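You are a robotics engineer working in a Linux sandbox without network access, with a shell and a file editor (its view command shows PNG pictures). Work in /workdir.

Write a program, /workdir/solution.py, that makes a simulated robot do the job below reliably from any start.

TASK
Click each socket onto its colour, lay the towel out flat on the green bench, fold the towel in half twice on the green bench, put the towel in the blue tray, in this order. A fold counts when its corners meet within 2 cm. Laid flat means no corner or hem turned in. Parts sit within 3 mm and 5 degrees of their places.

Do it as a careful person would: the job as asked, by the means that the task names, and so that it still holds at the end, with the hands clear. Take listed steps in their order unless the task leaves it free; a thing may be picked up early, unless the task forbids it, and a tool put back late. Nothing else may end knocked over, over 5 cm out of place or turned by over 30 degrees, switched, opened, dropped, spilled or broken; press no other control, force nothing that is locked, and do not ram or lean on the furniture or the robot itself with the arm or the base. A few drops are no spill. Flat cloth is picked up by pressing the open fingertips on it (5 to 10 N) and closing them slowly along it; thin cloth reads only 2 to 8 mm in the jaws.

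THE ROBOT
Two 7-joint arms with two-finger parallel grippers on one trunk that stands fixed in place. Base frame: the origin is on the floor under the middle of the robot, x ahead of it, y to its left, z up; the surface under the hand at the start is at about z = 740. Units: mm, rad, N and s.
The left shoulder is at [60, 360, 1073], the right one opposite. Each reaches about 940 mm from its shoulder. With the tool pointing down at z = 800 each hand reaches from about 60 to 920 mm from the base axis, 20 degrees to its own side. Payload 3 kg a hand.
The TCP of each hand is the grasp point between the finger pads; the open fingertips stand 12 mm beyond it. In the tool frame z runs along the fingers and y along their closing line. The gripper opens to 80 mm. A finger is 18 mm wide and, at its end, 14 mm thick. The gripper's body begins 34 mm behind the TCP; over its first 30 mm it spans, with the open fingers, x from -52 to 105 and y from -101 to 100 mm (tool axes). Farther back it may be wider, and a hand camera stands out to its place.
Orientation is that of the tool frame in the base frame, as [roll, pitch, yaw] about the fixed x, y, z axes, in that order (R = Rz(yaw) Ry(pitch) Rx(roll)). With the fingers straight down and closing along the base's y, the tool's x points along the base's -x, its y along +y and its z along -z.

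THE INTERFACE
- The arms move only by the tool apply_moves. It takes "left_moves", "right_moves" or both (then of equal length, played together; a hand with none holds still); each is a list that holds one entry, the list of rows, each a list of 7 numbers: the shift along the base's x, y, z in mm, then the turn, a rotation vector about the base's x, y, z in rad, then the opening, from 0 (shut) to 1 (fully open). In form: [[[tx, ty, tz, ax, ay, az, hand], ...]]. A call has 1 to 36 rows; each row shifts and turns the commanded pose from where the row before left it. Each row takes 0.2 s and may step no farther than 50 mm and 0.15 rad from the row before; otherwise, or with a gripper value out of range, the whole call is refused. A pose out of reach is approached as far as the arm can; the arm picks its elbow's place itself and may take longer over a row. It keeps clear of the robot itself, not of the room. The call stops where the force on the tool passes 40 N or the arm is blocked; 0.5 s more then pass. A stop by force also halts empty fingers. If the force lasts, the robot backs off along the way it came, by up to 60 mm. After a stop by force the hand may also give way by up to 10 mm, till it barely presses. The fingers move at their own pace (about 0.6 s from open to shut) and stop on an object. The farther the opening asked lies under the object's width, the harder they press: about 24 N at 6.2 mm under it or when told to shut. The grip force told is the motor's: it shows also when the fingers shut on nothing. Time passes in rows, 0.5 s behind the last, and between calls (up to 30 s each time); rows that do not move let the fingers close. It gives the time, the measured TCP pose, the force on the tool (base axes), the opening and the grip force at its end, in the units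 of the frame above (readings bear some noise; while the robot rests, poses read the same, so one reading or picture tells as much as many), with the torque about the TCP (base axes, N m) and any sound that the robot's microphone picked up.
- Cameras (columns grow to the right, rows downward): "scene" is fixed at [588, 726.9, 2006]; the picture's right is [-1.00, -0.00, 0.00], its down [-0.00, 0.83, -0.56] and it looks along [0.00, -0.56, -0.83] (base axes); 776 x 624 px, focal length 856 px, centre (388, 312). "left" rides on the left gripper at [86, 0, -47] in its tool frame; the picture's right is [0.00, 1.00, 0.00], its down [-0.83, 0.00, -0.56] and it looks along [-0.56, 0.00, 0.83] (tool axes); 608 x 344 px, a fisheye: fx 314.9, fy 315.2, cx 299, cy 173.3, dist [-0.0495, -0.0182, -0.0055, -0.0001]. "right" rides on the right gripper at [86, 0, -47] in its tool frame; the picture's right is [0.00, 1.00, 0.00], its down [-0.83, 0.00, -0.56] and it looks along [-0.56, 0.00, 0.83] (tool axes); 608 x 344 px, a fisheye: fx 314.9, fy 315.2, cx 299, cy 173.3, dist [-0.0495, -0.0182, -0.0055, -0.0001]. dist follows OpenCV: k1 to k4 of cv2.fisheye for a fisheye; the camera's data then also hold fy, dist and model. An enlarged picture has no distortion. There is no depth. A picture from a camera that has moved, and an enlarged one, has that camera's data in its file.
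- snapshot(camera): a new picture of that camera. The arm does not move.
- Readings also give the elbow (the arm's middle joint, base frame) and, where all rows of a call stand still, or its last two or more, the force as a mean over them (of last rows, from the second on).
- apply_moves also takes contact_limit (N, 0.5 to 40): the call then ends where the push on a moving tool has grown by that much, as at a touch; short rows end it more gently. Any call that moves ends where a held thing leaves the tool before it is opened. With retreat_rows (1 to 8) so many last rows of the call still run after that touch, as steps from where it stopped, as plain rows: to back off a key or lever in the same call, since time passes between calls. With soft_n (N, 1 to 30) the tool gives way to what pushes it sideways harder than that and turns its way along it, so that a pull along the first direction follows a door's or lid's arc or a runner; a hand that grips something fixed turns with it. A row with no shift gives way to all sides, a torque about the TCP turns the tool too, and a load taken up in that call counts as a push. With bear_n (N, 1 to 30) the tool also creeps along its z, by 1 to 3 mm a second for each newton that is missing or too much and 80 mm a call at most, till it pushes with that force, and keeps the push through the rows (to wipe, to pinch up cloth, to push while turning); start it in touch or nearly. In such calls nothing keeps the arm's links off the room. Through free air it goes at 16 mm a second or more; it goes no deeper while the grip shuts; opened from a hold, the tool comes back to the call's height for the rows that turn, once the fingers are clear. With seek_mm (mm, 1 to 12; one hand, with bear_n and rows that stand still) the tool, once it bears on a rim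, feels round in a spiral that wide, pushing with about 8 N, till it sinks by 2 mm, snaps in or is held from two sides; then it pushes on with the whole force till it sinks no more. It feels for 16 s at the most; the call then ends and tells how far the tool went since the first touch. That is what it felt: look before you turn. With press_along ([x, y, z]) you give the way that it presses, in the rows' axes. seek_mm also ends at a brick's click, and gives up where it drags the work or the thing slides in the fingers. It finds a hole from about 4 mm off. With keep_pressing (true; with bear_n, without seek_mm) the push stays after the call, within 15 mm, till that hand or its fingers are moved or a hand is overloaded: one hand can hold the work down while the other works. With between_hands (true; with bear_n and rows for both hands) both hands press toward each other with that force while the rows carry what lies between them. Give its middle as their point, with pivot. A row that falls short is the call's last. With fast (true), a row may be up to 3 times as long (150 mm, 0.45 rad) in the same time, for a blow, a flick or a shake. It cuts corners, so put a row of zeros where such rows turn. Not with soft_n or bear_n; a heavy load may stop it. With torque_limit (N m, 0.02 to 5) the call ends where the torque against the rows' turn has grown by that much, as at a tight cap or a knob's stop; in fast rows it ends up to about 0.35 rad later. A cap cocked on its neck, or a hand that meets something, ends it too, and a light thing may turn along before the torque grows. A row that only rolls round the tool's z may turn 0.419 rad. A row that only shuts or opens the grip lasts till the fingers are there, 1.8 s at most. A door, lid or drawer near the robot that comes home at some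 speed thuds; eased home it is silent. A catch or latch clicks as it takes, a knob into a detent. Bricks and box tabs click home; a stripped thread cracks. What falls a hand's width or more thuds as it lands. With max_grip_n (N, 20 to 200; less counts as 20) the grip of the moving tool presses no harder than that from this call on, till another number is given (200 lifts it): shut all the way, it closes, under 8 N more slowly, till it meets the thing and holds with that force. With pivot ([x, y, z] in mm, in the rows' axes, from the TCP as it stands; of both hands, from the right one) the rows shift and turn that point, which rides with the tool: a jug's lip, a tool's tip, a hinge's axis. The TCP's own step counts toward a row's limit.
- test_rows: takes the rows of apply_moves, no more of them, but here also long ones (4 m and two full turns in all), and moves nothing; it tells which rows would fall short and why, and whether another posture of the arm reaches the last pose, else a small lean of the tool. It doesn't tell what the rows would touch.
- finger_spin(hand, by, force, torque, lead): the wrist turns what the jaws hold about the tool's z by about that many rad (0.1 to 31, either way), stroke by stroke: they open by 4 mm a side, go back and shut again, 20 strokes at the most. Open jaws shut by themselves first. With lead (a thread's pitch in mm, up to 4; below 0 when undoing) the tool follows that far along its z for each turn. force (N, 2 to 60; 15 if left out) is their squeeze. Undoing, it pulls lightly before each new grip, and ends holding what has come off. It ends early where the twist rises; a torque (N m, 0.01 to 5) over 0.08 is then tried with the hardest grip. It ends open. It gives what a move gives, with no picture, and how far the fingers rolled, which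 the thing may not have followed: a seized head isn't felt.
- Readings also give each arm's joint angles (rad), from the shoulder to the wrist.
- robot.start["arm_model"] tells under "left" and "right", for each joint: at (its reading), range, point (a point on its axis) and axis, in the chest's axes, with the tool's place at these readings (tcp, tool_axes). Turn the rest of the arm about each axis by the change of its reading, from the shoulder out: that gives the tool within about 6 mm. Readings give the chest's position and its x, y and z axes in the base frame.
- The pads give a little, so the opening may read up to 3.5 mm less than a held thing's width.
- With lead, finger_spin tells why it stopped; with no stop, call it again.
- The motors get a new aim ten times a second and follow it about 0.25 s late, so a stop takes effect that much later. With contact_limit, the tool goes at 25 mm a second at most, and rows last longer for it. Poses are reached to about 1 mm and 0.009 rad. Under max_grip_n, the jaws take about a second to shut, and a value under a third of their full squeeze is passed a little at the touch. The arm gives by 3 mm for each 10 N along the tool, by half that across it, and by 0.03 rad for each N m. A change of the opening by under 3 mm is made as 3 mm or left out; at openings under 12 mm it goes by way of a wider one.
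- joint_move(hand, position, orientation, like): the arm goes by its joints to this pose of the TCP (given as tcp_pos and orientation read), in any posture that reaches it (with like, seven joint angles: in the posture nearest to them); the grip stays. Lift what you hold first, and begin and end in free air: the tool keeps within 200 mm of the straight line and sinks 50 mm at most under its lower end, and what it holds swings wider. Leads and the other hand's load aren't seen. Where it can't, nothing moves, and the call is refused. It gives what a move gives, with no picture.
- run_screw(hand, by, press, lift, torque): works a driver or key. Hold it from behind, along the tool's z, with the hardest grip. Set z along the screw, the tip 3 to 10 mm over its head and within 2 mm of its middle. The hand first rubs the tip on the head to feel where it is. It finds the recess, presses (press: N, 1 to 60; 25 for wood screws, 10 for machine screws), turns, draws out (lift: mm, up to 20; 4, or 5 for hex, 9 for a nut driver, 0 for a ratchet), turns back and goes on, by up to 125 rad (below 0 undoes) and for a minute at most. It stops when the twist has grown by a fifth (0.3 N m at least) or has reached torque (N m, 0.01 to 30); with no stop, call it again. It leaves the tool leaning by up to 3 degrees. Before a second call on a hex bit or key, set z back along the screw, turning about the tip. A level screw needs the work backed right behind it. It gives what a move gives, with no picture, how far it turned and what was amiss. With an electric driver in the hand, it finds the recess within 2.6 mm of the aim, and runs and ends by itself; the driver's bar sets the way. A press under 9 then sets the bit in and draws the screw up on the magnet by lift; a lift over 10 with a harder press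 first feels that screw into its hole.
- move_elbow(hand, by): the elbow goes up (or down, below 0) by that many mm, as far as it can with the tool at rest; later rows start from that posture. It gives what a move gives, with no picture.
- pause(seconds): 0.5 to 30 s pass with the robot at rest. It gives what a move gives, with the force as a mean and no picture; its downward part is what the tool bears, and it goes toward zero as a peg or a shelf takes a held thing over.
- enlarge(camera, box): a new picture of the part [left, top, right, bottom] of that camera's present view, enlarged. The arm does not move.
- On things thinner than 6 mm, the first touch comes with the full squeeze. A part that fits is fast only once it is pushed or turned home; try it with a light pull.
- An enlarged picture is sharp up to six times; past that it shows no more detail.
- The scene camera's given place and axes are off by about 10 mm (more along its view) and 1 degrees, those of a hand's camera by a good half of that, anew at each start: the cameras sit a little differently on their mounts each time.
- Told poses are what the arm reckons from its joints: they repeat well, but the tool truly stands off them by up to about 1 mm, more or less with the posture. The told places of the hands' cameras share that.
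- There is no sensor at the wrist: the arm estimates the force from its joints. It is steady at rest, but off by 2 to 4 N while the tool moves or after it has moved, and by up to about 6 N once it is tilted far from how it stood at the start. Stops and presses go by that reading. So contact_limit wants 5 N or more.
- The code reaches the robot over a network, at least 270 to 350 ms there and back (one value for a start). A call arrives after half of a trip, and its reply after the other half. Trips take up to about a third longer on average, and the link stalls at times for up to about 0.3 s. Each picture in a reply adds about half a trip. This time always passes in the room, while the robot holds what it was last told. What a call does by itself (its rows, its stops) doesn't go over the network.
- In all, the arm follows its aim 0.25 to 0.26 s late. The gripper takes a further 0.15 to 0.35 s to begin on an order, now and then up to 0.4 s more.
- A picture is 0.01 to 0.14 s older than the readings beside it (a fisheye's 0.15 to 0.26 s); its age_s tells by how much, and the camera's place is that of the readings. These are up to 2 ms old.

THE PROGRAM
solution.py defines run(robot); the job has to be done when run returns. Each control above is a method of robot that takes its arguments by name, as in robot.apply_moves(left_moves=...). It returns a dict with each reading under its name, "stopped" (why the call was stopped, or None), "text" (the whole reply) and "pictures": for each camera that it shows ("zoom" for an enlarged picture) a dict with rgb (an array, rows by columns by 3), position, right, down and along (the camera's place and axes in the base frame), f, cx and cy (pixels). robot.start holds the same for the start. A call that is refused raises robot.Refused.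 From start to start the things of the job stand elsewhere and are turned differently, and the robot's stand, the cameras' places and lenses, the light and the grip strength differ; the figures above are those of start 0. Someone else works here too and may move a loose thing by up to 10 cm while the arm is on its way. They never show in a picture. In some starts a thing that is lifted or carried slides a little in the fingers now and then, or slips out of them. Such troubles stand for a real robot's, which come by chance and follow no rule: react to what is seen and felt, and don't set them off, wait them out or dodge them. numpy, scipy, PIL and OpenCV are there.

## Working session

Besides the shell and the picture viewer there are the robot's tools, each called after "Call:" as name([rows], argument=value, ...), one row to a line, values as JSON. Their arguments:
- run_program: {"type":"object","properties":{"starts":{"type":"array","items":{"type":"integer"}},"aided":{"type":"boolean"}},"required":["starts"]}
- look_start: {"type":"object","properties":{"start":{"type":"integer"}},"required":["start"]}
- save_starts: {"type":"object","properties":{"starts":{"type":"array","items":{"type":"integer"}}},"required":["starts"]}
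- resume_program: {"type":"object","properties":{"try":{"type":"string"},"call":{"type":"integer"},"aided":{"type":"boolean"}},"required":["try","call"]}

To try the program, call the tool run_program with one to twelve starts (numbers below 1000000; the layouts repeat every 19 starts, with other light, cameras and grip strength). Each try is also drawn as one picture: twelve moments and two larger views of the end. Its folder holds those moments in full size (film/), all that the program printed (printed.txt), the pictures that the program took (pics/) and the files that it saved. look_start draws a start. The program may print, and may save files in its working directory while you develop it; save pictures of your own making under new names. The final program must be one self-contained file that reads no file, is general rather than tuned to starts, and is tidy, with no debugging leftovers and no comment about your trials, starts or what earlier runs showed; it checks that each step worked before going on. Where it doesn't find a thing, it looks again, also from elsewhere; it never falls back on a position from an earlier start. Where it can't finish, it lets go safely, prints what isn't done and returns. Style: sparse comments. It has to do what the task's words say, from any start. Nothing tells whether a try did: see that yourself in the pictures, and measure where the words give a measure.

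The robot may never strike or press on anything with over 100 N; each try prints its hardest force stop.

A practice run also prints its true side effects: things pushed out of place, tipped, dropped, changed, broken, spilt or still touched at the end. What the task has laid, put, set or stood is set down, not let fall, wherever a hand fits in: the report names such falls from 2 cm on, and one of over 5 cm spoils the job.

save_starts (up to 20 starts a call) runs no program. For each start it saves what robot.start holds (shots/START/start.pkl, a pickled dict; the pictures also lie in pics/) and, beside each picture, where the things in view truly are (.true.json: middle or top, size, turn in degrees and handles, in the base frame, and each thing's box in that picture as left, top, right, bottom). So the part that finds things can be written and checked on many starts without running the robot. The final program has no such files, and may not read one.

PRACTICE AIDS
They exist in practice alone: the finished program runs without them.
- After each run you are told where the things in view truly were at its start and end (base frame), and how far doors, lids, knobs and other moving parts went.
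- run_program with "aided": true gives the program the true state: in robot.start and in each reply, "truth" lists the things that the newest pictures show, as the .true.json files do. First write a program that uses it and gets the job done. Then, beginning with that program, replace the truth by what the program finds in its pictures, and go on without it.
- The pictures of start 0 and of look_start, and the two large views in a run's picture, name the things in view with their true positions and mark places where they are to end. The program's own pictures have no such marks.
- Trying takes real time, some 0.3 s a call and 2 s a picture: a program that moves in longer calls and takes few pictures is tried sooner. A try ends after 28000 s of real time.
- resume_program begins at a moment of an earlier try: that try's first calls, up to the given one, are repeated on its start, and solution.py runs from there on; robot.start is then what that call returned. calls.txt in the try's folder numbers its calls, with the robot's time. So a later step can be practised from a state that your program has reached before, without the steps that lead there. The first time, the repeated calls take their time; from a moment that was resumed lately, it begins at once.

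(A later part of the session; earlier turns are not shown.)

```bash
cd /workdir; sed -n 1,330p src/80_towel_job.py
```

```text
# ---------------------------------------------------------------- spreading and folding the towel

TOUCH = BENCH + 14
HOVER = BENCH + 75
HANG = BENCH + 385
FOLD_HANG = BENCH + 205
HELD, HELD_DOUBLE, HELD_PACKET = (0.8, 24), (3.3, 9), (2.5, 24)
PINCH, WIDE_PINCH, SCOOP = 42, 52, 80
INSET, TENT = 15, 64
FIRST_LAY, SECOND_LAY = way(np.radians(235)), way(np.radians(-50))
# The layer that goes round the outside of a bend ends short, so the pinches leave it a few mm more.
FIRST_BIAS, SECOND_BIAS = {"left": 3.0, "right": 5.5}, 2.5


def arc_course(centre, lay):
    """Points and headings along which a hanging fold is laid down round a centre."""
    start = centre - 121 * lay
    return [(at(start, FOLD_HANG), heading(lay))] + [
        (at(start + 196 * lay * np.sin(t) ** 1.18, TOUCH + 13 + 157 * max(np.cos(t), 0) ** 1.18), heading(lay))
        for t in np.linspace(0, np.pi / 2, 11)]


def edge_course(start, lay):
    """The same for a fold that is first drawn in over the bench's edge, which keeps its ends from turning under."""
    low, turn = BENCH + 140, heading(lay)
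    bend = [start + [115, 0] + 126 * np.array([np.sin(abs(a)), np.sign(a) * (1 - np.cos(a))]) for a in np.linspace(0, turn, 6)]
    return ([(at(start, FOLD_HANG), 0), (at(start, low - 30), 0)]
            + [(at(xy, low - 15 * t), t * turn) for xy, t in zip(bend, np.linspace(0, 1, 6))]
            + [(at(bend[-1] + 150 * lay, TOUCH + 13), turn)])


def lay_path(end, ahead, height=HANG):
    """The way along which the hanging towel is drawn down, so that its hem trails and it has no slack."""
    knee = at(end - 315 * ahead, height - 50)
    return [at(end - 425 * ahead, height), *np.linspace(knee, at(end, TOUCH + 13), 6)]


def ease(station):
    return {hand: eased(hand, *pose) for hand, pose in station.items()}


class TowelJob:
    """A station is a dict of (position, axes) for the hands at work."""

    def __init__(self, arms, rail, board):
        self.arms, self.tray = arms, Tray(arms)
        self.left_out = [rail.outline(10), board.outline(10)]
        self.left_limit = np.r_[rail.outline(), board.outline()][:, 1].min()
        sockets = [Socket(c, rail.seat(c), rail.up).hull(2) for c in range(8)]
        self.fixtures = np.concatenate(sockets + [np.linspace(rail.hull()[:4], rail.hull()[4:], 40).reshape(-1, 3),
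                                                  board.rim(BOARD)])
        self.near_edge = 315.0
        self.slack = self.wariness = 0.0
        self.tried, self.doubted = [], np.zeros(2)
        self.chance = np.random.default_rng(0)

    @property
    def middle(self):
        return np.array([max(self.near_edge + 212, 540), self.left_limit - 262])

    def run(self):
        self.make_room()
        for attempt in count():
            self.slack = max(attempt - 2, 0)
            try:
                return self.put_in_tray(self.fold_again(self.fold_once(self.lay_flat(afresh=attempt > 0))))
            except Trouble as trouble:
                note("TROUBLE", trouble)
                self.let_go()
                if self.arms.clock > GIVE_UP:
                    raise

    # -- looking

    def make_room(self):
        """Measures the bench, and slides the tray aside and square to it."""
        views = self.views_round(self.middle, 480)
        grid = Grid([100, self.left_limit - 480], [700, self.left_limit - 30], 2.0)
        maps = [view.flatten(grid, BENCH) for view in views]
        top = np.all([(np.maximum(bench_likeness(rgb), cloth_evidence(rgb)) > 0.4) | (free < 0.9) for rgb, free in maps], axis=0)
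        self.near_edge = grid.xy[np.cumsum(top.mean(1) - 0.35).argmin(), 0, 0] + 2
        self.left_out.append(Rectangle((self.near_edge - 495, 0), 0, (500, 1500)).outline())
        note("bench", self.near_edge, self.left_limit)
        self.clear_tray((520, self.left_limit - 520))

    def clear_tray(self, xy):
        self.arms.park("left")
        self.tray.find(xy)
        place = self.tray.place
        shift = np.array([self.middle[0] + 20, min(self.left_limit - 645, place.middle[1])]) - place.middle
        if abs(shift[0]) > 60 or shift[1] < -15 or abs(place.angle) > 0.15:
            self.tray.slide(shift, -place.angle)

    def views_round(self, middle, radius):
        arms, views = self.arms, []
        for far in HANDS:
            goals = {}
            for hand in HANDS:
                p, axes = arms.viewpoint(hand, at(middle, BENCH), -SIDE[hand] * (2.36 if hand == far else 0.9), 0, 500)
                goals[hand] = [(at(arms.tcp(hand), max(arms.tcp(hand)[2], BENCH + 120)),), (p, axes, 80)]
            arms.move(goals)
            views += [arms.look(hand, at(middle, BENCH), radius) for hand in HANDS]
        for hand in HANDS:
            arms.straighten(hand)
        return views

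    def survey(self):
        for shift, radius in (((0, 0), 350), ((0, -150), 520), ((60, 150), 520)):
            views = self.views_round(self.middle + shift, radius)
            if self.tray.has_strayed(views, Grid(self.middle - 240, self.middle + 240, 4.0)):
                note("STRAYED")
                self.clear_tray(self.tray.place.middle)
                views = self.views_round(self.middle + shift, radius)
            towel = Towel(views, self.middle + shift, self.left_out)
            note("STATE", towel.share, truth(self, towel), *([towel.lengths, towel.gaps, towel.astray, towel.curls] if towel.share > 0.05 else []))
            if towel.share > 0.1:
                return towel
        raise Trouble("the towel was not found")

    # -- planning

    def possible(self, *stations, opening=50):
        """Whether the arms can take these stations, clear of each other and of the things about."""
        obstacles = np.r_[self.fixtures, self.tray.place.rim(RIM)] + 8 * UP
        for station in stations:
            for hand, (p, axes) in station.items():
                if (not in_reach(hand, p, axes) or wrist_angle(hand, p, lean_and_yaw(hand, p, axes)[3])[1] > 2.6
                        or p[2] < HOVER and min(clearance(p + 8 * UP, axes, o, obstacles) for o in (0, opening / 2, opening)) < 7):
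                    return False
            if len(station) == 2 and arms_apart(station) < (25 + self.wariness if station["left"][0][2] < HOVER else 8):
                return False
        return True

    def pressing(self, hand, xy, yaw, opening, pitch=0.0):
        """A pose with both fingertips on the cloth, leaning about their line if the arm needs it; or None."""
        poses = ((at(xy, TOUCH + 9 * abs(pitch + lean)), tool(yaw, pitch + lean)) for lean in (0, 0.12, -0.12, 0.25, -0.25))
        return next((pose for pose in poses if self.possible({hand: pose}, opening=opening)), None)

    def within_bounds(self, corners, overhang=0.0):
        rim = np.linspace(corners, np.roll(corners, 1, 0), 12).reshape(-1, 2)
        return (corners[:, 0].min() > self.near_edge + 5 - overhang and corners[:, 1].max() < self.left_limit - 8
                and self.tray.place.outside(rim).min() > 5)

    # -- handling cloth

    def follow(self, *stations, step=45.0, **options):
        return self.arms.move({hand: [station[hand] for station in stations] for hand in stations[0]}, step, **options)

    def holding(self, widths=HELD):
        return [hand for hand in HANDS if self.arms.opening[hand] < 1 and widths[0] < self.arms.width(hand) < widths[1]]

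    def carry(self, *stations, step=25.0):
        for _ in range(3):
            stopped = self.follow(*map(ease, stations), step=step)
            if len(self.holding()) < len(stations[0]):
                raise Trouble("the towel slipped out of the fingers")
            misses = [max(norm(self.arms.tcp(hand) - p) for hand, (p, _) in station.items()) for station in stations]
            if stopped or misses[-1] < 25:
                break
            stations = stations[int(np.argmin(misses)):]
        if stopped or misses[-1] >= 25:
            raise Trouble("a hand did not get through with the towel")

    def hover(self, station, opening):
        """Brings the hands over a station, each from its own side; a hand that is not needed keeps away."""
        arms, goals = self.arms, {}
        for hand in HANDS:
            here, side = arms.tcp(hand), SIDE[hand]
            p, axes = station.get(hand, (at((400, 560 * side), 0), tool()))
            wide = at((p[0], side * max(side * p[1], side * self.middle[1] + 200)), BENCH + (150 if hand in station else 330))
            if len(station) == 1 and hand in station and norm(here[:2] - p[:2]) < 400 and here[2] < BENCH + 200:
                wide = at((here + p) / 2, HOVER + 30)
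            goals[hand] = [(at(here, max(here[2], HOVER + 30)),), (*eased(hand, wide, axes), opening),
                           eased(hand, at(p, HOVER) if hand in station else wide, axes)]
        arms.travel(goals)

    def touch(self, station, opening):
        self.arms.travel({hand: [(p + 12 * UP, axes, opening)] for hand, (p, axes) in station.items()}, step=25)
        self.arms.move({hand: (p + UP,) for hand, (p, _) in station.items()}, step=5, contact_limit=9)

    def withdraw(self, hands):
        arms = self.arms
        apart = np.array([0, 50.0, 0]) * (len(hands) == 2)
        high = {hand: at(arms.tcp(hand), max(arms.tcp(hand)[2], HOVER + 15)) for hand in hands}
        arms.move({hand: [eased(hand, q, arms.pose(hand)[1]) for q in (p, p + SIDE[hand] * apart + 20 * UP)]
                   for hand, p in high.items()}, step=30)

    def pinch(self, station, opening, tries=3, widths=HELD):
        """Closes fingertips that touch the cloth; a hand that gets no proper pleat tries wider."""
        arms = self.arms
        for more in range(tries):
            wide = min(opening + 8 * more, 80)
            if more:
                for hand in set(station) & set(self.holding()):
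                    arms.grip([hand], np.arange(12, opening - 8, 8))
                arms.move({hand: [(at(p, TOUCH + 20),), (None, None, wide), ()] for hand, (p, _) in station.items()})
                self.touch(station, wide)
            arms.grip(station, [wide, *np.arange(wide, 0, -8), 0, 0, 0], bear_n=7 + more)
            self.tighten(station)
            note("pinched", [arms.width(hand) for hand in station])
            station = {hand: pose for hand, pose in station.items() if hand not in self.holding(widths)}
            if not station:
                return
        raise Trouble("the fingers missed the towel")

    def tighten(self, hands):
        """Fingers that close slowly on cloth may stop before they press; those are shut anew."""
        for openings, limit in (([0] * 4, 60), ([13, 0, 0], 200)):
            slack = [hand for hand in hands if self.arms.now[hand + "_grip_force"] < 12]
            if slack:
                self.arms.grip(slack, openings, max_grip_n=limit)

    def release(self, hands, ahead, stroke=False):
        """Opens the fingers and takes them up, out of the pleat's way; or first strokes a hem that lies back on top."""
        self.arms.grip(hands, [30])
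        poses = {hand: self.arms.pose(hand) for hand in hands}
        shifts = [at(40 * ahead, -6)] if stroke else [at(12 * ahead, 12), at(25 * ahead, 45)]
        self.follow(*(ease({hand: (p + shift, axes) for hand, (p, axes) in poses.items()}) for shift in shifts), step=12)
        self.withdraw(hands)

    def let_go(self):
        """Gets the hands empty and clear after a mishap, laying down what they hold."""
        arms, hands = self.arms, self.holding()
        if len(hands) == 1 and arms.tcp(hands[0])[2] > HOVER:
            try:
                return self.lay_by_one(hands[0])
            except Trouble:
                hands = self.holding()
        if hands:
            inward = max(self.middle[0] - min(arms.tcp(hand)[0] for hand in hands), 0)
            arms.move({hand: [(arms.tcp(hand) + [inward, 0, 30],), (at(arms.tcp(hand) + [inward, 0, 0], HOVER),)] for hand in hands})
            arms.move({hand: (at(arms.tcp(hand), TOUCH + 10),) for hand in hands}, step=5, contact_limit=9)
        arms.grip(HANDS, [40])
        self.withdraw(HANDS)

    # -- laying it flat

    def lay_flat(self, afresh=False):
        sweeps, stretches, shares, curl_allowed = 0, 0, [0.0] * 2 * afresh, 14.0
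        while self.arms.clock < GIVE_UP:
            towel = self.survey()
            shares.append(towel.share)
            placed = self.within_bounds(towel.corners) and (np.abs(towel.middle - self.middle) < [65, 45]).all() and not afresh
            open_out = placed and towel.is_oblong(0, TOWEL - 15, TOWEL - 15, 30, 70) and towel.astray.max() < 12
            flaps = np.flatnonzero(towel.gaps > (14 if sweeps else 11))
            short = np.flatnonzero(towel.lengths < TOWEL - (11 if stretches else 8))
            afresh = False
            if open_out and not len(flaps) and not len(short):
                # The far right corner ends at the bottom, where the other layers hold it down.
                if (np.roll(towel.curls, -towel.facing([-1, 0])) - [0, 0, 7, 0]).max() < curl_allowed:
                    self.wariness = 0.0
                    return towel
                curl_allowed += 3
            try:
                touched_up = False
                if open_out and len(flaps) and sweeps < 2:
                    sweeps += 1
                    touched_up = any([self.sweep(towel, k) for k in flaps])
                elif open_out and len(short) and not len(flaps) and stretches < 2 and towel.lengths.min() > TOWEL - 32:
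                    stretches += 1
                    touched_up = any([self.stretch(towel, k) for k in short])
                if not touched_up and towel.outline[:, 0].min() < self.near_edge + 12:
                    self.drag(towel, np.array([80.0, 0]))
                elif not touched_up:
                    tangled = len(shares) > 2 and max(shares[-3:]) < 0.6
                    sweeps, stretches, shares = 0, 0, [] if tangled else shares
                    self.spread(towel, tangled)
                self.wariness = 0.0
            except Trouble as trouble:
                note("TROUBLE", trouble)
                self.wariness = min(self.wariness + 25, 50)
                self.let_go()
        raise Trouble("the towel would not lie flat")

    def abreast(self, x, z, span, axes):
        return {hand: (np.array([x, self.middle[1] + SIDE[hand] * span / 2, z]), axes[hand]) for hand in HANDS}

    def hem_grasps(self, hand, tip, run):
        """Poses that scoop up the hem beside a tip, each with the way out; a pinch would crease a corner for good."""
        xy, out = tip.beside(run)
        poses = (self.pressing(hand, xy - INSET * out, heading(out) + turn, PINCH + 8) for turn in (np.pi / 2, -np.pi / 2))
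        return [(*pose, out) for pose in poses if pose]

    def plan_spread(self, towel, tips, beside):
        """How to take two tips, one to a hand: the stations from the pinch till it hangs, and the way along x that its top faces away from."""
        line = tips["left"].xy - tips["right"].xy
        lay = 1 if (towel.middle - tips["right"].xy) @ across(line) > 0 else -1
        plans = []
        for grasps in product(*(self.hem_grasps(hand, tip, -lay * SIDE[hand] * beside) for hand, tip in tips.items())):
            middle, half = (grasps[0][0] + grasps[1][0]) / 2, (grasps[0][0] - grasps[1][0]) / 2
            swing, shrink = wrap(np.pi / 2 - heading(half)), max(norm(half) - 12, 105) / norm(half) - 1
            stations, strains = [{} for _ in range(7)], []
            for hand, (p, axes, out) in zip(HANDS, grasps):
                yaw = lean_and_yaw(hand, p, axes)[3]
                turn = swing + np.clip(wrap(heading([lay, 0]) - heading(out) - swing), -1.2, 1.2)
                final, strain = wrist_angle(hand, self.middle + [0, 150 * SIDE[hand]], yaw + turn)
                strains.append(strain + abs(final - yaw - turn))
                for station, t in zip(stations, np.linspace(0, 1, 7)):
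                    station[hand] = (at(middle + t * (at(self.middle, 0) - middle), TOUCH + (HANG - TOUCH) * np.sqrt(t))
                                     + SIDE[hand] * (1 + t * shrink) * rot(t * swing * UP) @ half, tool(yaw + t * turn))
                stations[0][hand] = (p, axes)
            if max(strains) < 2.4 and self.possible(stations[0], *map(ease, stations[1:]), opening=PINCH):
                plans.append((max(strains), stations))
        return plans and (min(plans, key=lambda plan: plan[0])[1], lay)

    def spread(self, towel, tangled):
        """Takes the towel by what seem to be neighbouring corners, or else by one tip, and lays it down afresh."""
        tips = towel.tips()
        in_vain = [xy for share, xy in self.tried[-10:] if abs(share - towel.share) < 0.04]
        worth = {tip: np.sqrt(tip.crisp) + 0.15 * self.chance.random() - 0.35 * sum(norm(tip.xy - xy) < 50 for xy in in_vain)
                 for tip in tips}

        def merit(pair):
            line = pair[0].xy - pair[1].xy
            length = norm(line)
            return worth[pair[0]] + worth[pair[1]] + (length / 350 if length < TOWEL + 18 else 0) + 0.15 * line[1] / length

        pairs = [pair for pair in permutations(tips, 2) if norm(pair[0].xy - pair[1].xy) > 170 and (pair[0].xy - pair[1].xy)[1] > -90]
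        pairs = sorted(pairs, key=merit, reverse=True)[:0 if tangled else 6]
        nearly_flat = towel.share > 0.85 and towel.is_oblong(0, TOWEL, TOWEL, 60, 60)
        if nearly_flat and (towel.share > 0.96 or len(in_vain) < 4):
            near = towel.facing([-1, 0])
            pairs.insert(0, (towel.corner_tip(near), towel.corner_tip(near + 1)))
        for pair in pairs:
            plan = self.plan_spread(towel, dict(zip(HANDS, pair)), 70 if nearly_flat else 42)
            if plan:
                note("## spread", plan[1], [(t.xy, t.crisp, label(self, t)) for t in pair])
                self.tried += [(towel.share, tip.xy) for tip in pair]
```

```bash
cd /workdir; sed -n 331,620p src/80_towel_job.py
```

```text
                return self.lay_by_two(*plan)
        for tip in sorted(tips, key=worth.get, reverse=True):
            for hand, run in product(sorted(HANDS, key=lambda h: -SIDE[h] * tip.xy[1]), (42, -42)):
                for p, axes, _ in self.hem_grasps(hand, tip, run):
                    note("## by one", hand, tip.xy, tip.crisp, label(self, tip))
                    self.tried.append((towel.share, tip.xy))
                    self.hover({hand: (p, axes)}, PINCH)
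                    self.touch({hand: (p, axes)}, PINCH)
                    self.pinch({hand: (p, axes)}, PINCH)
                    return self.lay_by_one(hand)
        self.drag(towel, self.middle - towel.middle)

    def lay_by_two(self, stations, lay):
        """Lifts the towel by two places, pulls it taut and draws it onto the bench.

        If it seems to hang by one hem, it is drawn in over the bench's edge, which keeps the other from turning under.
        """
        arms = self.arms
        self.hover(stations[0], PINCH)
        self.touch(stations[0], PINCH)
        self.pinch(stations[0], PINCH, tries=2)
        self.carry({hand: (p + 30 * UP, axes) for hand, (p, axes) in stations[0].items()}, *stations[1:], step=40)
        axes = {hand: pose[1] for hand, pose in stations[-1].items()}
        taut = self.follow(self.abreast(self.middle[0], HANG, 400, axes), step=4, contact_limit=5)
        span = norm(arms.tcp("left") - arms.tcp("right")) - (12 if taut else 0)
        note("taut", span, [arms.width(hand) for hand in HANDS])
        ahead = np.array([1.0 if span < 335 else lay, 0])
        if span < 335:
            start, end = self.near_edge - 32, self.middle[0] + 160 + 10 * lay
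            path = [(start, HANG), *np.linspace((start, HANG - 100), (end, TOUCH + 13), 7)]
        else:
            path = [p[::2] for p in lay_path(self.middle + 165 * ahead, ahead)]
        self.carry(*(self.abreast(x, z, span, axes) for x, z in path))
        self.release(HANDS, ahead, stroke=ahead[0] != lay)

    def lay_by_one(self, hand):
        arms = self.arms
        arms.park(other_hand(hand))
        for ahead in map(way, SIDE[hand] * np.radians([127, 145, 165, 20])):
            down = [{hand: (p, tool())} for p in lay_path(self.middle + 235 * ahead, ahead, HANG + 70)]
            if self.possible(*map(ease, down)):
                break
        here, axes = arms.pose(hand)
        self.carry({hand: (at(here, max(here[2], BENCH + 300)), tool(lean_and_yaw(hand, here, axes)[3]))}, *down, step=35)
        self.release([hand], ahead)

    def drag(self, towel, shift):
        """Presses on the towel, well forward on the line that its rear end is to follow, and slides it."""
        ahead = unit(shift)
        rear = towel.outline[towel.outline @ ahead < (towel.outline @ ahead).min() + 10].mean(0)
        spots = towel.grid.xy[cv2.erode(np.uint8(towel.mask), disc(14)) > 0][::97]
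        for xy in spots[np.argsort(2 * np.abs((spots - rear) @ across(ahead)) - np.minimum((spots - rear) @ ahead, 300))]:
            for hand, turn in product(sorted(HANDS, key=lambda h: -SIDE[h] * xy[1]), (0, np.pi)):
                end = self.pressing(hand, xy + shift, heading(shift) + turn, 30)
                station = end and {hand: (at(xy, end[0][2]), end[1])}
                if end and self.possible(station, opening=30):
                    note("## drag", hand, xy, shift)
                    self.hover(station, 30)
                    self.touch(station, 30)
                    return self.rub({hand: shift})
        raise Trouble("the towel is out of reach")

    def rub(self, shifts):
        """Presses the touching fingertips on the cloth and shifts them along the bench."""
        rows = int(max(map(norm, shifts.values())) / 10) + 3
        self.arms.play({hand: [[*share * shift, 0, 0, 0, 0, self.arms.opening[hand] / 80] for share in [0, 0] + [1 / rows] * rows]
                        for hand, shift in shifts.items()}, bear_n=5)
        self.withdraw(shifts)

    def stretch(self, towel, k):
        """Presses near both ends of a side and draws them apart, which pulls out a ridge; tells whether it could."""
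        ends = towel.corners[[k, (k + 1) % 4]]
        outs = unit(ends - ends[::-1])
        pull = (TOWEL + 2 - towel.lengths[k]) / 2 + 5
        for inside, order, *turns in product((70, 120, 170, 220), ((0, 1), (1, 0)), (np.pi, 0), (np.pi, 0)):
            station = {hand: self.pressing(hand, ends[n] - inside * towel.normals[k] - 20 * outs[n], heading(outs[n]) + turn, 50)
                       for hand, n, turn in zip(HANDS, order, turns)}
            if None not in station.values() and station["left"][0][1] > station["right"][0][1] - 60 and arms_apart(station) > 45:
                note("## stretch", k, inside, towel.lengths[k])
                self.hover(station, 50)
                self.touch(station, 50)
                self.rub({hand: pull * outs[n] for hand, n in zip(HANDS, order)})
                return True
        return False

    def sweep(self, towel, k):
        """Strokes a corner outward with one hand while the other holds the towel down; tells whether it could."""
        arms, corner = self.arms, towel.corners[k]
        out = unit(towel.normals[k] + towel.normals[k - 1])
        for short, hand in product((8, 25), sorted(HANDS, key=lambda h: -SIDE[h] * out[1])):
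            other = other_hand(hand)
            start = corner - (2 * towel.gaps[k] + 25) * out
            ends = [self.pressing(hand, corner - short * out, yaw, 10) for yaw in (heading(out), heading(-out), bearing(hand, corner))]
            anchors = [self.pressing(other, towel.middle - 40 * out + [0, aside * SIDE[other]], 0, 10) for aside in (0, 50, 100, 130)]
            plans = (({hand: (at(start, end[0][2]), end[1]), other: anchor}, end) for anchor, end in product(anchors, ends) if end and anchor)
            station, end = next((plan for plan in plans if self.possible(plan[0], opening=10)
                                 and min(arms_apart(plan[0]), arms_apart({**plan[0], hand: plan[1]})) > 60 + self.wariness), (None, None))
            if station:
                break
        else:
            return False
        note("## sweep", hand, corner, towel.gaps[k])
        self.hover(station, 0)
        self.touch(station, 0)
        arms.grip([other], [0] * 3, bear_n=10, keep_pressing=True)
        arms.grip([hand], [0] * 2, bear_n=3)
        z = arms.tcp(hand)[2] + 2
        arms.move({hand: [(at(arms.tcp(hand), z),), (at(end[0], z),)]}, step=6)
        arms.grip([hand], [0] * 6, bear_n=8)
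        self.withdraw(HANDS)
        return True

    # -- folding

    def fold_stations(self, station, facing, course):
        """The stations that lift the cloth by its middle line, so that the halves hang together, and take it along a course.

        The half that looks toward facing comes to lie beneath, with the fold ahead.
        """
        if None in station.values():
            raise Trouble("the towel lies out of reach")
        middle = sum(p for p, _ in station.values())[:2] / 2
        course = [(p, wrap(angle - heading(facing))) for p, angle in course]
        swing = [(at(middle + t * (course[0][0][:2] - middle), FOLD_HANG), t * course[0][1]) for t in np.linspace(0, 1, 8)]
        stations = [{hand: (point + rot(turn * UP) @ at(p[:2] - middle + 2 * unit(p[:2] - middle), 0), rot(turn * UP) @ axes)
                     for hand, (p, axes) in station.items()} for point, turn in swing + course[1:]]
        if not self.possible(station, *map(ease, stations[::2] + stations[-1:])):
            raise Trouble("the towel lies where it cannot be folded")
        return stations

    def reach_unmoved(self, towel, station, opening):
        """Brings the hands over a station; tells whether the towel still lies there as it did."""
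        self.hover(station, opening)
        confirmed = norm(towel.middle - self.doubted) < 3
        if confirmed or all(towel.still_at(self.arms.look(hand, at(p, CLOTH), 60), p[:2]) for hand, (p, _) in station.items()):
            return True
        note("MOVED")
        self.doubted = towel.middle
        self.withdraw(station)
        return False

    def on_hem(self, hand, towel, side, shift, inside, lean=0.0):
        """A pose that pinches a pleat square to a side, shifted from its middle."""
        out = towel.normals[side % 4]
        return self.pressing(hand, towel.on_side(side) - inside * out + shift, heading(-out), 60, -lean)

    def fold_once(self, towel):
        for _ in range(3):
            near = towel.facing([-1, 0])
            station = {hand: self.on_hem(hand, towel, near - SIDE[hand], -FIRST_BIAS[hand] * towel.normals[near], 11) for hand in HANDS}
            centre = np.array([max(self.near_edge + 222, 490), self.left_limit - 240])
            stations = self.fold_stations(station, towel.normals[near], arc_course(centre, FIRST_LAY))
            note("## fold 1")
            if self.reach_unmoved(towel, station, WIDE_PINCH):
                self.touch(station, WIDE_PINCH)
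                self.pinch(station, WIDE_PINCH)
                self.carry(*stations[:8])
                self.carry(*stations[8:], step=20)
                self.release(HANDS, FIRST_LAY)
                strip = self.survey()
                if not strip.is_oblong(strip.facing(FIRST_LAY), TOWEL + 2, TOWEL / 2, 13, 17):
                    raise Trouble("the first fold is not neat")
                return strip
            towel = self.survey()
        raise Trouble("the towel does not lie still")

    def take_both_layers(self, station, out):
        """Lifts the strip's spine till both open hems arch up together, then closes on the arch clear of the bench."""
        arms, spine, hem = self.arms, {"right": station["right"]}, station["left"][0]
        self.touch(spine, WIDE_PINCH)
        self.pinch(spine, WIDE_PINCH, widths=HELD_DOUBLE)
        p, axes = station["right"]
        self.carry({"right": (p + at(11 * out, TENT), rot(at(-0.05 * across(out), 0)) @ axes)}, step=15)
        for above in (5, 2):
            arms.go("left", (at(hem, BENCH + 55), None, 76), (hem + 20 * UP,), (hem + above * UP,), step=15)
            arms.grip(["left"], [*np.arange(76, 0, -8), 0, 0, 0])
            self.tighten(["left"])
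            note("arch", arms.width("left"), arms.width("right"), above)
            if "left" in self.holding(HELD_DOUBLE):
                return
            arms.grip(["left"], [40, 76])
        raise Trouble("the fingers missed the lower layer")

    def fold_again(self, strip):
        for _ in range(3):
            spine = strip.facing(FIRST_LAY)
            facing = strip.normals[(spine + 1) % 4]
            station = {"left": self.on_hem("left", strip, spine + 2, -SECOND_BIAS * facing, 14, 0.2),
                       "right": self.on_hem("right", strip, spine, -SECOND_BIAS * facing, 13, 0.06)}
            course = edge_course(np.array([self.near_edge - 48, self.middle[1] + 137]), SECOND_LAY)
            stations = self.fold_stations(station, facing, course)
            note("## fold 2")
            if self.reach_unmoved(strip, station, WIDE_PINCH):
                self.take_both_layers(station, strip.normals[(spine + 2) % 4])
                self.carry(*stations[:9])
                note("hangs", [self.arms.width(hand) for hand in HANDS], truth(self))
                self.carry(*stations[9:], step=20)
                self.release(HANDS, SECOND_LAY)
                return self.survey()
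            strip = self.survey()
        raise Trouble("the towel does not lie still")

    # -- into the tray

    def scoop(self, station, out):
        """Takes hold of the fold: the inner finger stays put and pins the layers while the outer one sweeps them up to it."""
        arms = self.arms
        self.touch(station, SCOOP)
        arms.grip(station, [SCOOP] * 3, bear_n=9)
        gaps = np.r_[[SCOOP] * 3, np.arange(SCOOP - 4, 8, -4), [0] * 4]
        creep = np.r_[0, 0, -np.diff(np.maximum(gaps, 6))[:-1]] / 2
        arms.play({"right": [[*-c * out, 0, 0, 0, 0, gap / 80] for c, gap in zip(creep, gaps)]}, bear_n=9)
        self.tighten(station)
        note("spine", arms.width("right"))
        if self.holding(HELD_PACKET):
            return True
        arms.grip(station, [12, 30])
        self.withdraw(station)
        return False

    def put_in_tray(self, packet):
        """Takes the second fold toward its closed end, where the layers cannot slide on each other."""
        arms, tray = self.arms, self.tray
        for beyond, aside in ((11, -46), (15, -39), (7, -53), (18, -46)):
            if not self.is_neat(packet):
                raise Trouble("the second fold is not neat")
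            arms.park("left")
            tray.find(tray.place.middle)
            k = packet.facing(SECOND_LAY)
            out = packet.normals[k]
            axes = rot(at(0.04 * across(out), 0)) @ tool(heading(out) + np.pi / 2)
            station = {"right": (at(packet.on_side(k) - (SCOOP / 2 - beyond) * out + aside * across(out), TOUCH), axes)}
            note("## tow")
            if self.reach_unmoved(packet, station, SCOOP) and self.scoop(station, out):
                self.tow(out, aside)
                return self.check_in_tray()
            packet = self.survey()
        raise Trouble("the folded towel could not be taken")

    def trail(self, floor):
        """How far the towel reaches back from the fingers that hold it."""
        p, axes = self.arms.pose("right")
        spot = at(p + 120 * axes[:, 1], floor + 4)
        grid = Grid(spot - 80, spot + 80, 1.0)
        rgb, free = self.arms.look("right", spot, 80).flatten(grid, spot[2])
        aside, back = np.moveaxis((grid.xy - p[:2]) @ axes[:2, :2], -1, 0)
        bare = (cloth_evidence(rgb) * free < -0.3) & (np.abs(aside) < 0.25 * back)
        return np.sort(np.where(bare, np.hypot(aside, back), 200), axis=None)[20]

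    def tow(self, out, aside):
        """Tows the folded towel by its fold over the tray's rim, so that it stays flat, and strokes out the pleat."""
        arms, place = self.arms, self.tray.place
        into = min(np.r_[place.axes.T, -place.axes.T], key=lambda axis: axis[1])
        p, trail = arms.tcp("right"), self.trail(BENCH)
        note("trail", trail, trails(self))
        tail, stations = p[:2] - 90 * out, []
        for q in [p + at(40 * out, 7)] + [at(place.middle + along * into + 0.9 * aside * across(into), TOUCH + height)
                                          for along, height in ((-250, 25), (-175, 66), (-80, 66), (5, 42), (35, 14))]:
            for r in np.linspace(p, q, int(norm(q - p) / 20) + 2)[1:]:
                tail = r[:2] + 90 * unit(tail - r[:2])
                stations.append({"right": (r, tool(heading(r[:2] - tail) + np.pi / 2))})
            p = q
        self.carry(*stations)
        lag = self.trail(BENCH + 4) - trail
        note("lag", lag, trails(self))
        arms.grip(["right"], [30])
        arms.move({"right": (arms.tcp("right") + at(33 * into, 0),)}, step=10)
        arms.rise("right", BENCH + 120)
        if lag > 25 + self.slack:
            raise Trouble("a layer of the towel stayed behind")

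    def is_neat(self, packet):
        """Whether the corners meet: a layer that falls short makes another stick out, and a skewed one blunts a corner."""
        return packet.share > 0.2 and packet.is_oblong(0, TOWEL / 2 - 2, TOWEL / 2 - 2, 15 + self.slack, 12 + self.slack)

    def check_in_tray(self):
        """What is left of the pleat makes the towel look shorter, but no layer may stick out."""
        place = self.tray.place
        packet = Towel([self.tray.overlook(place.middle, yaw, -0.2, 240) for yaw in (0.3, 2.4)], place.middle, z=CLOTH + 5, reach=180)
        note("IN TRAY", packet.share, truth(self, packet), *([packet.lengths, packet.gaps, packet.astray, place.outside(packet.outline).max()] if packet.share > 0.05 else []))
        if (packet.share < 0.17 or packet.lengths.min() < 125 or packet.lengths.max() > TOWEL / 2 + 26 + self.slack
                or place.outside(packet.outline).max() > 0):
            raise Trouble("the towel does not lie neatly in the tray")

    def return_tray(self):
        if self.tray.place:
            self.arms.park("left")
            self.tray.find(self.tray.place.middle)
            self.tray.slide(-self.tray.moved, -self.tray.turned)
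```

```bash
cd /workdir; cat dev/pk.py; ls runs | sed 's/_.*//' | uniq -c | tail -25 | tr '\n' ' '; for r in 078 ; do python3 dev/pk.py "${r}_*" ; done; grep -n 'SECOND_BIAS\|FIRST_BIAS' src_bak_ctx11/80_towel_job.py
```

```text
exec(open('/workdir/dev/ld.py').read())
import re
def one(run,n):
    return load(f'{run}/v{n:03d}_*')[0]
def corners(run,n): return np.array(tw(one(run,n))['own_corners'])
def offs(C,u,v):
    P=np.c_[C[:,:2]@u,C[:,:2]@v]; P-=P.mean(0); D=np.linalg.norm(C[:,None]-C,axis=2)
    return 'u %s v %s z %s max %d pairs %d'%(P[:,0].round().astype(int),P[:,1].round().astype(int),(C[:,2]-740).astype(int),D.max(),max(D[0,1],D[2,3],D[0,3],D[1,2]))
for d in sorted(glob.glob('/workdir/runs/'+sys.argv[1])):
    run=os.path.basename(d); L=open(d+'/log.txt').read().split('\n')
    last=0; flat=None; st=None
    for i,l in enumerate(L):
        m=re.search(r' v(\d+)_',l)
        if m: last=int(m.group(1))
        if l.startswith('## fold 1'): flat=last; st=None
        if l.startswith('## fold 2'):
            C0=corners(run,flat); C=corners(run,last); B=np.argsort(C0[:,0])[:2]; T=np.argsort(C0[:,0])[2:]
            B=B[np.argsort(C[B,0])]; T=T[np.argsort(C[T,0])]; st=1; pin=[]; strip=C
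        if l.startswith('pinched') and st: pin.append(l[8:])
        if l.startswith('STATE') and st==1:
            st=None
            if len(pin)!=1 and len(sys.argv)<3: continue
            C=corners(run,last); order=[T[0],B[0],B[1],T[1]]
            if C[T[0],2]+C[B[0],2]<0: pass
            P=towel_of([one(run,n) for n in range(last-3,last+1)]); k=P.facing(SECOND_LAY); u=-P.normals[k]; v=P.normals[(k+1)%4]
            print(run[9:],last,*pin,offs(C[order],u,v),P.lengths.round().astype(int),P.gaps.round().astype(int)); st=2
        if l.startswith('IN TRAY') and st==2:
            C=corners(run,last); P=Towel([one(run,last-1),one(run,last)],mid_of([one(run,last)]),z=CLOTH+5); k=P.facing([0,-1]); u=-P.normals[k]; v=P.normals[(k+1)%4]
            print('      tray',offs(C[order],u,v),P.lengths.round().astype(int),P.gaps.round().astype(int)); st=None
      1 075       1 076       1 077      12 078       1 079       1 080       1 081       1 082       1 083       1 084       1 085       1 086       1 087       1 088      12 089       1 090       1 091       1 092       1 093       1 094       1 095       1 096       1 097       1 098      12 099 437 104 (4.20) u [-1  4  1 -4] v [ 2 -2 -4  4] z [4 4 1 1] max 10 pairs 9 [191 183 186 187] [6 3 3 5]
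      tray u [-9  3  2  4] v [ 2 -1 -3  3] z [12 12  7  5] max 14 pairs 14 [190 176 181 184] [3 2 2 3]
438 126 (3.90) u [ 0  7  1 -8] v [-2 -1 -2  5] z [11  8  2  1] max 17 pairs 14 [190 182 184 181] [7 3 4 6]
      tray u [-15   6   5   5] v [-2  2 -1  2] z [18 13  7  5] max 24 pairs 24 [189 176 173 182] [4 4 2 2]
440 120 (3.80) u [  1   7   3 -11] v [ 4 -4 -4  5] z [3 4 2 1] max 20 pairs 17 [192 179 186 188] [8 8 3 4]
      tray u [-15   8   6   1] v [ 5 -5 -4  3] z [8 8 6 6] max 25 pairs 25 [195 184 185 179] [12  2  6  2]
441 106 (3.40) u [ -1   4   6 -10] v [ 3 -3 -4  4] z [6 5 2 1] max 17 pairs 17 [192 179 185 182] [6 7 3 3]
      tray u [-19   7   7   5] v [10 -3 -4 -3] z [ 9 10  6  5] max 27 pairs 26 [181 183 150 200] [ 4  9 10 13]
443 105 (4.20) u [  2   4   4 -11] v [ 3 -4 -4  4] z [11  4  2  1] max 17 pairs 17 [191 180 183 184] [6 3 4 3]
      tray u [-14   5   5   3] v [ 4 -4 -3  2] z [14  9  7  5] max 21 pairs 21 [193 170 177 185] [6 4 3 3]
444 110 (4.20) u [ 1  4  4 -9] v [-2 -3 -1  6] z [17  7  6  1] max 20 pairs 20 [194 184 186 181] [9 5 3 2]
      tray u [-14   4   5   6] v [-1 -2  0  4] z [18 14 14  5] max 24 pairs 24 [191 168 176 188] [4 4 0 5]
445 97 (4.20) u [ 1  3  2 -5] v [ 1 -6  1  4] z [4 3 1 1] max 12 pairs 7 [192 183 183 180] [5 4 3 5]
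      tray u [ 1 -1  0  0] v [ 2 -4  0  1] z [9 8 7 5] max 5 pairs 5 [191 168 176 162] [4 5 5 5]
445 133 (4.20) u [ 2  4  0 -6] v [ 0 -5 -2  7] z [13  6  1  2] max 15 pairs 15 [193 183 185 184] [10  3  4  5]
      tray u [ 4  0 -3 -1] v [-2 -3  0  4] z [15 11  7  5] max 12 pairs 12 [193 173 173 166] [7 6 5 1]
448 108 (5.40) u [  6   5   4 -14] v [ 1 -3 -4  6] z [9 3 1 1] max 22 pairs 22 [189 180 185 184] [4 5 5 1]
      tray u [ 0  3  3 -5] v [ 0 -1 -3  4] z [17  8  7  5] max 13 pairs 13 [190 180 179 186] [4 5 1 3]
451 90 (4.00) u [  3   6   3 -12] v [ 3 -3 -3  4] z [5 4 2 1] max 19 pairs 16 [189 178 182 183] [3 3 2 3]
      tray u [-12   7   6   0] v [ 5 -3 -4  2] z [9 8 7 5] max 20 pairs 20 [193 181 179 178] [9 3 3 2]
454 125 (4.20) u [  4   5   4 -13] v [ 0 -2 -3  6] z [4 2 1 1] max 20 pairs 18 [193 180 182 179] [6 4 3 0]
      tray u [-14   7   6   1] v [ 5 -4 -4  2] z [10  7  6  5] max 23 pairs 23 [173 179 181 194] [3 0 4 9]
```

```bash
cd /workdir; grep -v '^judge\|^track' runs/099_start497/log.txt | sed -n '/## fold 2/,$p' | cut -c1-210 | head -48;  grep -v '^judge\|^track' runs/099_start497/log.txt | awk '/## fold 2/{n++} n==2' | cut -c1-260 | head -34
```

```text
## fold 2
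  #373 t=696 16  (l [523.9,-106.6,815.5] (1 0 -2) 51.80 0) (r [430.9,-237.3,815.0] (0 -2 1) 51.80 0)  
  #374 v104_genexpr left
  #375 v105_genexpr right
  #376 t=699 2  (r [432.3,-238.1,766.1] (0 0 2) 51.80 0)  
  #377 t=700 3 {'contact_limit': 9} (r [431.2,-238.3,755.5] (-1 -1 1) 51.80 0)  
  #378 t=710 11 {'bear_n': 7} (r [431.5,-237.9,754.5] (1 0 3) 2.50 5)  
  #379 t=712 4 {'max_grip_n': 60} (r [431.6,-237.9,754.4] (-1 -1 6) 2.50 5)  
  #380 t=715 3 {'max_grip_n': 200} (r [431.3,-238.0,754.8] (-1 -1 1) 2.20 32)  
pinched (2.20)
  #381 t=717 4  (r [431.2,-238.0,754.9] (-1 -1 1) 36.00 0)  
  #382 t=719 3  (r [431.1,-238.3,772.2] (-2 0 -1) 60.10 0)  
  #383 t=720 1  (r [431.3,-238.5,766.6] (-2 -1 1) 60.10 0)  
  #384 t=722 3 {'contact_limit': 9} (r [431.7,-237.3,755.5] (-1 -1 1) 60.10 0)  
  #385 t=730 12 {'bear_n': 8} (r [432.6,-237.6,754.7] (-2 -2 8) 4.00 11)  
  #386 t=732 4 {'max_grip_n': 60} (r [432.6,-237.6,754.7] (-2 -2 8) 4.00 12)  
  #387 t=739 3 {'max_grip_n': 200} (r [432.6,-237.6,755.2] (-2 -1 0) 5.00 4)  
pinched (5.00)
  #388 t=741 5  (r [436.9,-229.6,815.5] (-2 -1 0) 4.70 3)  
  #389 t=742 5  (l [523.7,-106.6,760.6] (0 -2 -1) 76.00 0)  
  #390 t=759 13  (l [523.7,-106.5,761.1] (0 -2 0) 4.00 4)  
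  #391 t=760 4 {'max_grip_n': 60} (l [523.7,-106.5,761.1] (0 -2 0) 4.00 4)  
  #392 t=763 3 {'max_grip_n': 200} (l [523.4,-106.3,760.4] (1 -1 -1) 3.20 32)  
arch 3.20 4.70 5
  #393 t=765 2  (l [523.4,-106.3,760.4] (0 -1 -1) 76.30 0)  
  #394 t=767 7  (l [523.3,-106.3,757.7] (1 -2 0) 76.30 0)  
  #395 t=786 13  (l [523.2,-106.4,758.0] (1 -2 0) 6.50 6)  
  #396 t=788 4 {'max_grip_n': 60} (l [523.2,-106.4,757.9] (1 -2 0) 6.50 6)  
  #397 t=790 3 {'max_grip_n': 200} (l [523.5,-106.4,757.9] (1 -1 1) 4.70 32)  
arch 4.70 4.70 2
  #398 t=797 26  (l [209.0,36.2,849.5] (0 -3 0) 4.30 32) (r [206.3,-127.2,850.7] (0 0 2) 3.20 32)  
hangs (4.30 3.20) open 0.09 z [-91, -60, -36, -59] d [50, 24, 72, 56, 70, 62]
  #399 t=802 25  (l [579.0,-154.0,767.4] (-2 -1 -1) 4.30 32) (r [452.4,-258.3,768.2] (-1 1 3) 3.20 32)  
  #400 t=805 1  (l [579.1,-153.7,767.2] (-1 -1 -1) 30.20 0) (r [452.9,-259.3,768.3] (0 -1 1) 30.20 0)  
  #401 t=807 5  (l [595.2,-172.6,811.9] (0 -2 -2) 30.20 0) (r [468.2,-278.0,812.2] (-1 -1 -2) 30.20 0)  
  #402 t=808 3  (l [595.4,-122.6,850.1] (0 -2 -1) 30.20 0) (r [468.5,-328.2,849.3] (-1 -1 -1) 30.20 0)  
  #403 t=810 8  (l [680.5,-44.9,1106.7] (0 -1 -2) 79.90 0) (r [417.8,-334.8,1107.1] (-1 1 0) 79.90 0)  
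  #404 v106_views_round left
  #405 v107_views_round right
  #406 t=815 12  (l [418.6,-27.9,1106.6] (2 -2 -1) 79.90 0) (r [678.6,-320.6,1105.4] (-1 -1 0) 79.90 0)  
  #407 v108_views_round left
  #408 v109_views_round right
STATE 0.26 open 0.28 z [1, 1, 2, 1] d [53, 18, 17, 64, 68, 25] [211.2,179.3,184.7,211.2] [43.4,12.6,14.9,18.3] [1.7,2.6,5.0,1.5] [0.0,30.3,30.7,35.2]
TROUBLE the second fold is not neat
  #409 t=818 1  (l [419.1,-28.0,1106.4] (1 -2 -1) 40.00 0) (r [678.5,-320.8,1105.5] (-1 -1 0) 40.00 0)  
  #410 t=819 3  (l [419.2,21.9,1126.4] (-1 -3 -2) 40.00 0) (r [678.5,-370.5,1125.6] (-1 -1 0) 40.00 0)  
  #411 t=822 12  (l [680.0,-45.5,1106.4] (-1 0 0) 79.90 0) (r [418.0,-336.1,1106.4] (0 -2 1) 79.90 0)  
  #412 v110_views_round left
## fold 2
  #497 t=1055 16  (l [525.4,-107.5,814.8] (1 0 -1) 51.80 0) (r [430.0,-238.5,815.0] (-1 0 1) 51.50 0)  
  #498 v132_genexpr left
  #499 v133_genexpr right
  #500 t=1058 2  (r [432.1,-238.5,766.2] (-2 -2 3) 51.50 0)  
  #501 t=1059 3 {'contact_limit': 9} (r [431.0,-239.0,755.7] (-1 -1 2) 51.50 0)  
  #502 t=1064 11 {'bear_n': 7} (r [431.5,-238.4,754.5] (-2 -2 9) 4.00 32)  
pinched (4.00)
  #503 t=1066 5  (r [436.9,-229.9,816.4] (-1 -2 1) 4.00 32)  
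  #504 t=1068 5  (l [524.7,-107.9,761.3] (0 -1 0) 76.00 0)  
  #505 t=1076 13  (l [524.7,-107.7,761.0] (0 -1 1) 4.70 32)  
arch 4.70 4.00 5
  #506 t=1082 26  (l [210.5,34.6,850.7] (0 -7 -1) 4.70 32) (r [205.7,-125.4,851.8] (0 6 1) 4.00 32)  
hangs (4.70 4.00) open 0.06 z [-46, -45, -56, -54] d [62, 17, 16, 34, 51, 30]
  #507 t=1090 25  (l [534.5,-101.1,808.0] (-5 -6 -3) 4.70 32) (r [419.8,-218.8,798.9] (5 6 4) 4.00 32)   | left hand out of reach, approached as far as the arm can: row 22 (row 22: joint 1, 2 at its end (1 is at the shoulder); short by 22.0 mm and 0.0 rad)
  #508 t=1091 5  (l [534.1,-102.1,807.6] (-6 -8 -4) 4.70 32) (r [427.0,-225.4,793.0] (6 8 4) 4.00 32)   | left hand out of reach, approached as far as the arm can: row 1 (row 1: joint 1, 2 at its end (1 is at the shoulder); short by 16.0 mm and 0.0 rad)
  #509 t=1092 5  (l [533.3,-103.2,806.8] (-6 -12 -5) 4.70 33) (r [432.3,-231.2,788.3] (6 11 5) 4.00 32)   | left hand out of reach, approached as far as the arm can: row 1 (row 1: joint 1, 2 at its end (1 is at the shoulder); short by 16.0 mm and 0.0 rad)
TROUBLE a hand did not get through with the towel
  #510 t=1093 4  (l [541.0,-98.8,810.8] (0 -3 -2) 4.70 32) (r [466.0,-235.4,797.1] (-2 1 0) 4.00 32)   | left hand out of reach, approached as far as the arm can: row 1 (row 1: joint 1, 2 at its end (1 is at the shoulder); short by 34.0 mm and 0.0 rad)
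  #511 t=1096 10 {'contact_limit': 9} (l [540.2,-96.8,779.1] (0 -4 -1) 4.70 32) (r [465.6,-234.9,770.4] (0 1 1) 4.00 32)   | left hand out of reach, approached as far as the arm can: row 8 (row 8: joint 1, 2 at its end (1 is at the shoulder); short by 6.0 mm a
  #512 t=1097 1  (l [540.0,-96.3,778.6] (0 -3 -1) 40.00 0) (r [465.6,-235.1,770.5] (0 -1 0) 40.00 0)  
  #513 t=1099 4  (l [539.6,-46.9,849.7] (-1 -2 0) 40.00 0) (r [466.0,-285.0,850.0] (-2 0 1) 40.00 0)  
  #514 t=1101 8  (l [621.1,-45.3,1003.7] (0 -1 -2) 79.90 0) (r [430.3,-321.5,1036.1] (0 -1 1) 79.90 0)   | left hand out of reach, approached as far as the arm can: row 6 (row 6: joint 1 at its end (1 is at the shoulder); short by 38.0 mm and 0.035 rad)
  #515 v134_views_round left
  #516 v135_views_round right
  #517 t=1105 13  (l [418.7,-27.6,1106.6] (1 -2 -1) 79.90 0) (r [678.5,-320.7,1106.6] (-1 -2 0) 79.90 0)  
  #518 v136_views_round left
  #519 v137_views_round right
  #520 t=1110 joint_move {'hand': 'left', 'position': [418.7, -27.6, 1106.6], 'orientation': [-3.136, 0.002, 2.241], 'like': [0.8241031976432118, -0.08476896155018251, 0.0, 2.012, 0.0, 1.2143616151399756, -0.07649504861661272]} (l [418.6,-27.9,1106.7] (1 -2 1)
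straightened left [2.49,-0.87,-1.3,2.01,-0.83,1.48,0.52] [0.84,-0.08,-0.01,2.07,0.0,1.15,-0.08] 0.47
  #521 t=1113 joint_move {'hand': 'right', 'position': [678.7, -320.2, 1106.9], 'orientation': [-3.136, -0.004, -0.78], 'like': [0.06423991674622088, 0.1920763531599597, 0.0, 1.714, 0.0, 1.2355163004298335, -2.29736392219482]} (r [679.2,-320.0,1107.0] (-2 0 0)
straightened right [-0.9,0.38,1.12,1.71,-0.36,1.26,-2.06] [0.04,0.2,0.02,1.72,-0.0,1.23,-2.3] 2.74
STATE 0.25 open 0.26 z [7, 1, 2, 4] d [15, 14, 2, 3, 5, 16] [191.6,182.1,185.5,179.5] [5.7,2.8,4.0,2.6] [0.5,0.5,1.16,2.02] [9.7,8.9,23.8,29.4]
## by one right [350.2,-159.7] 0.57 3:184
```

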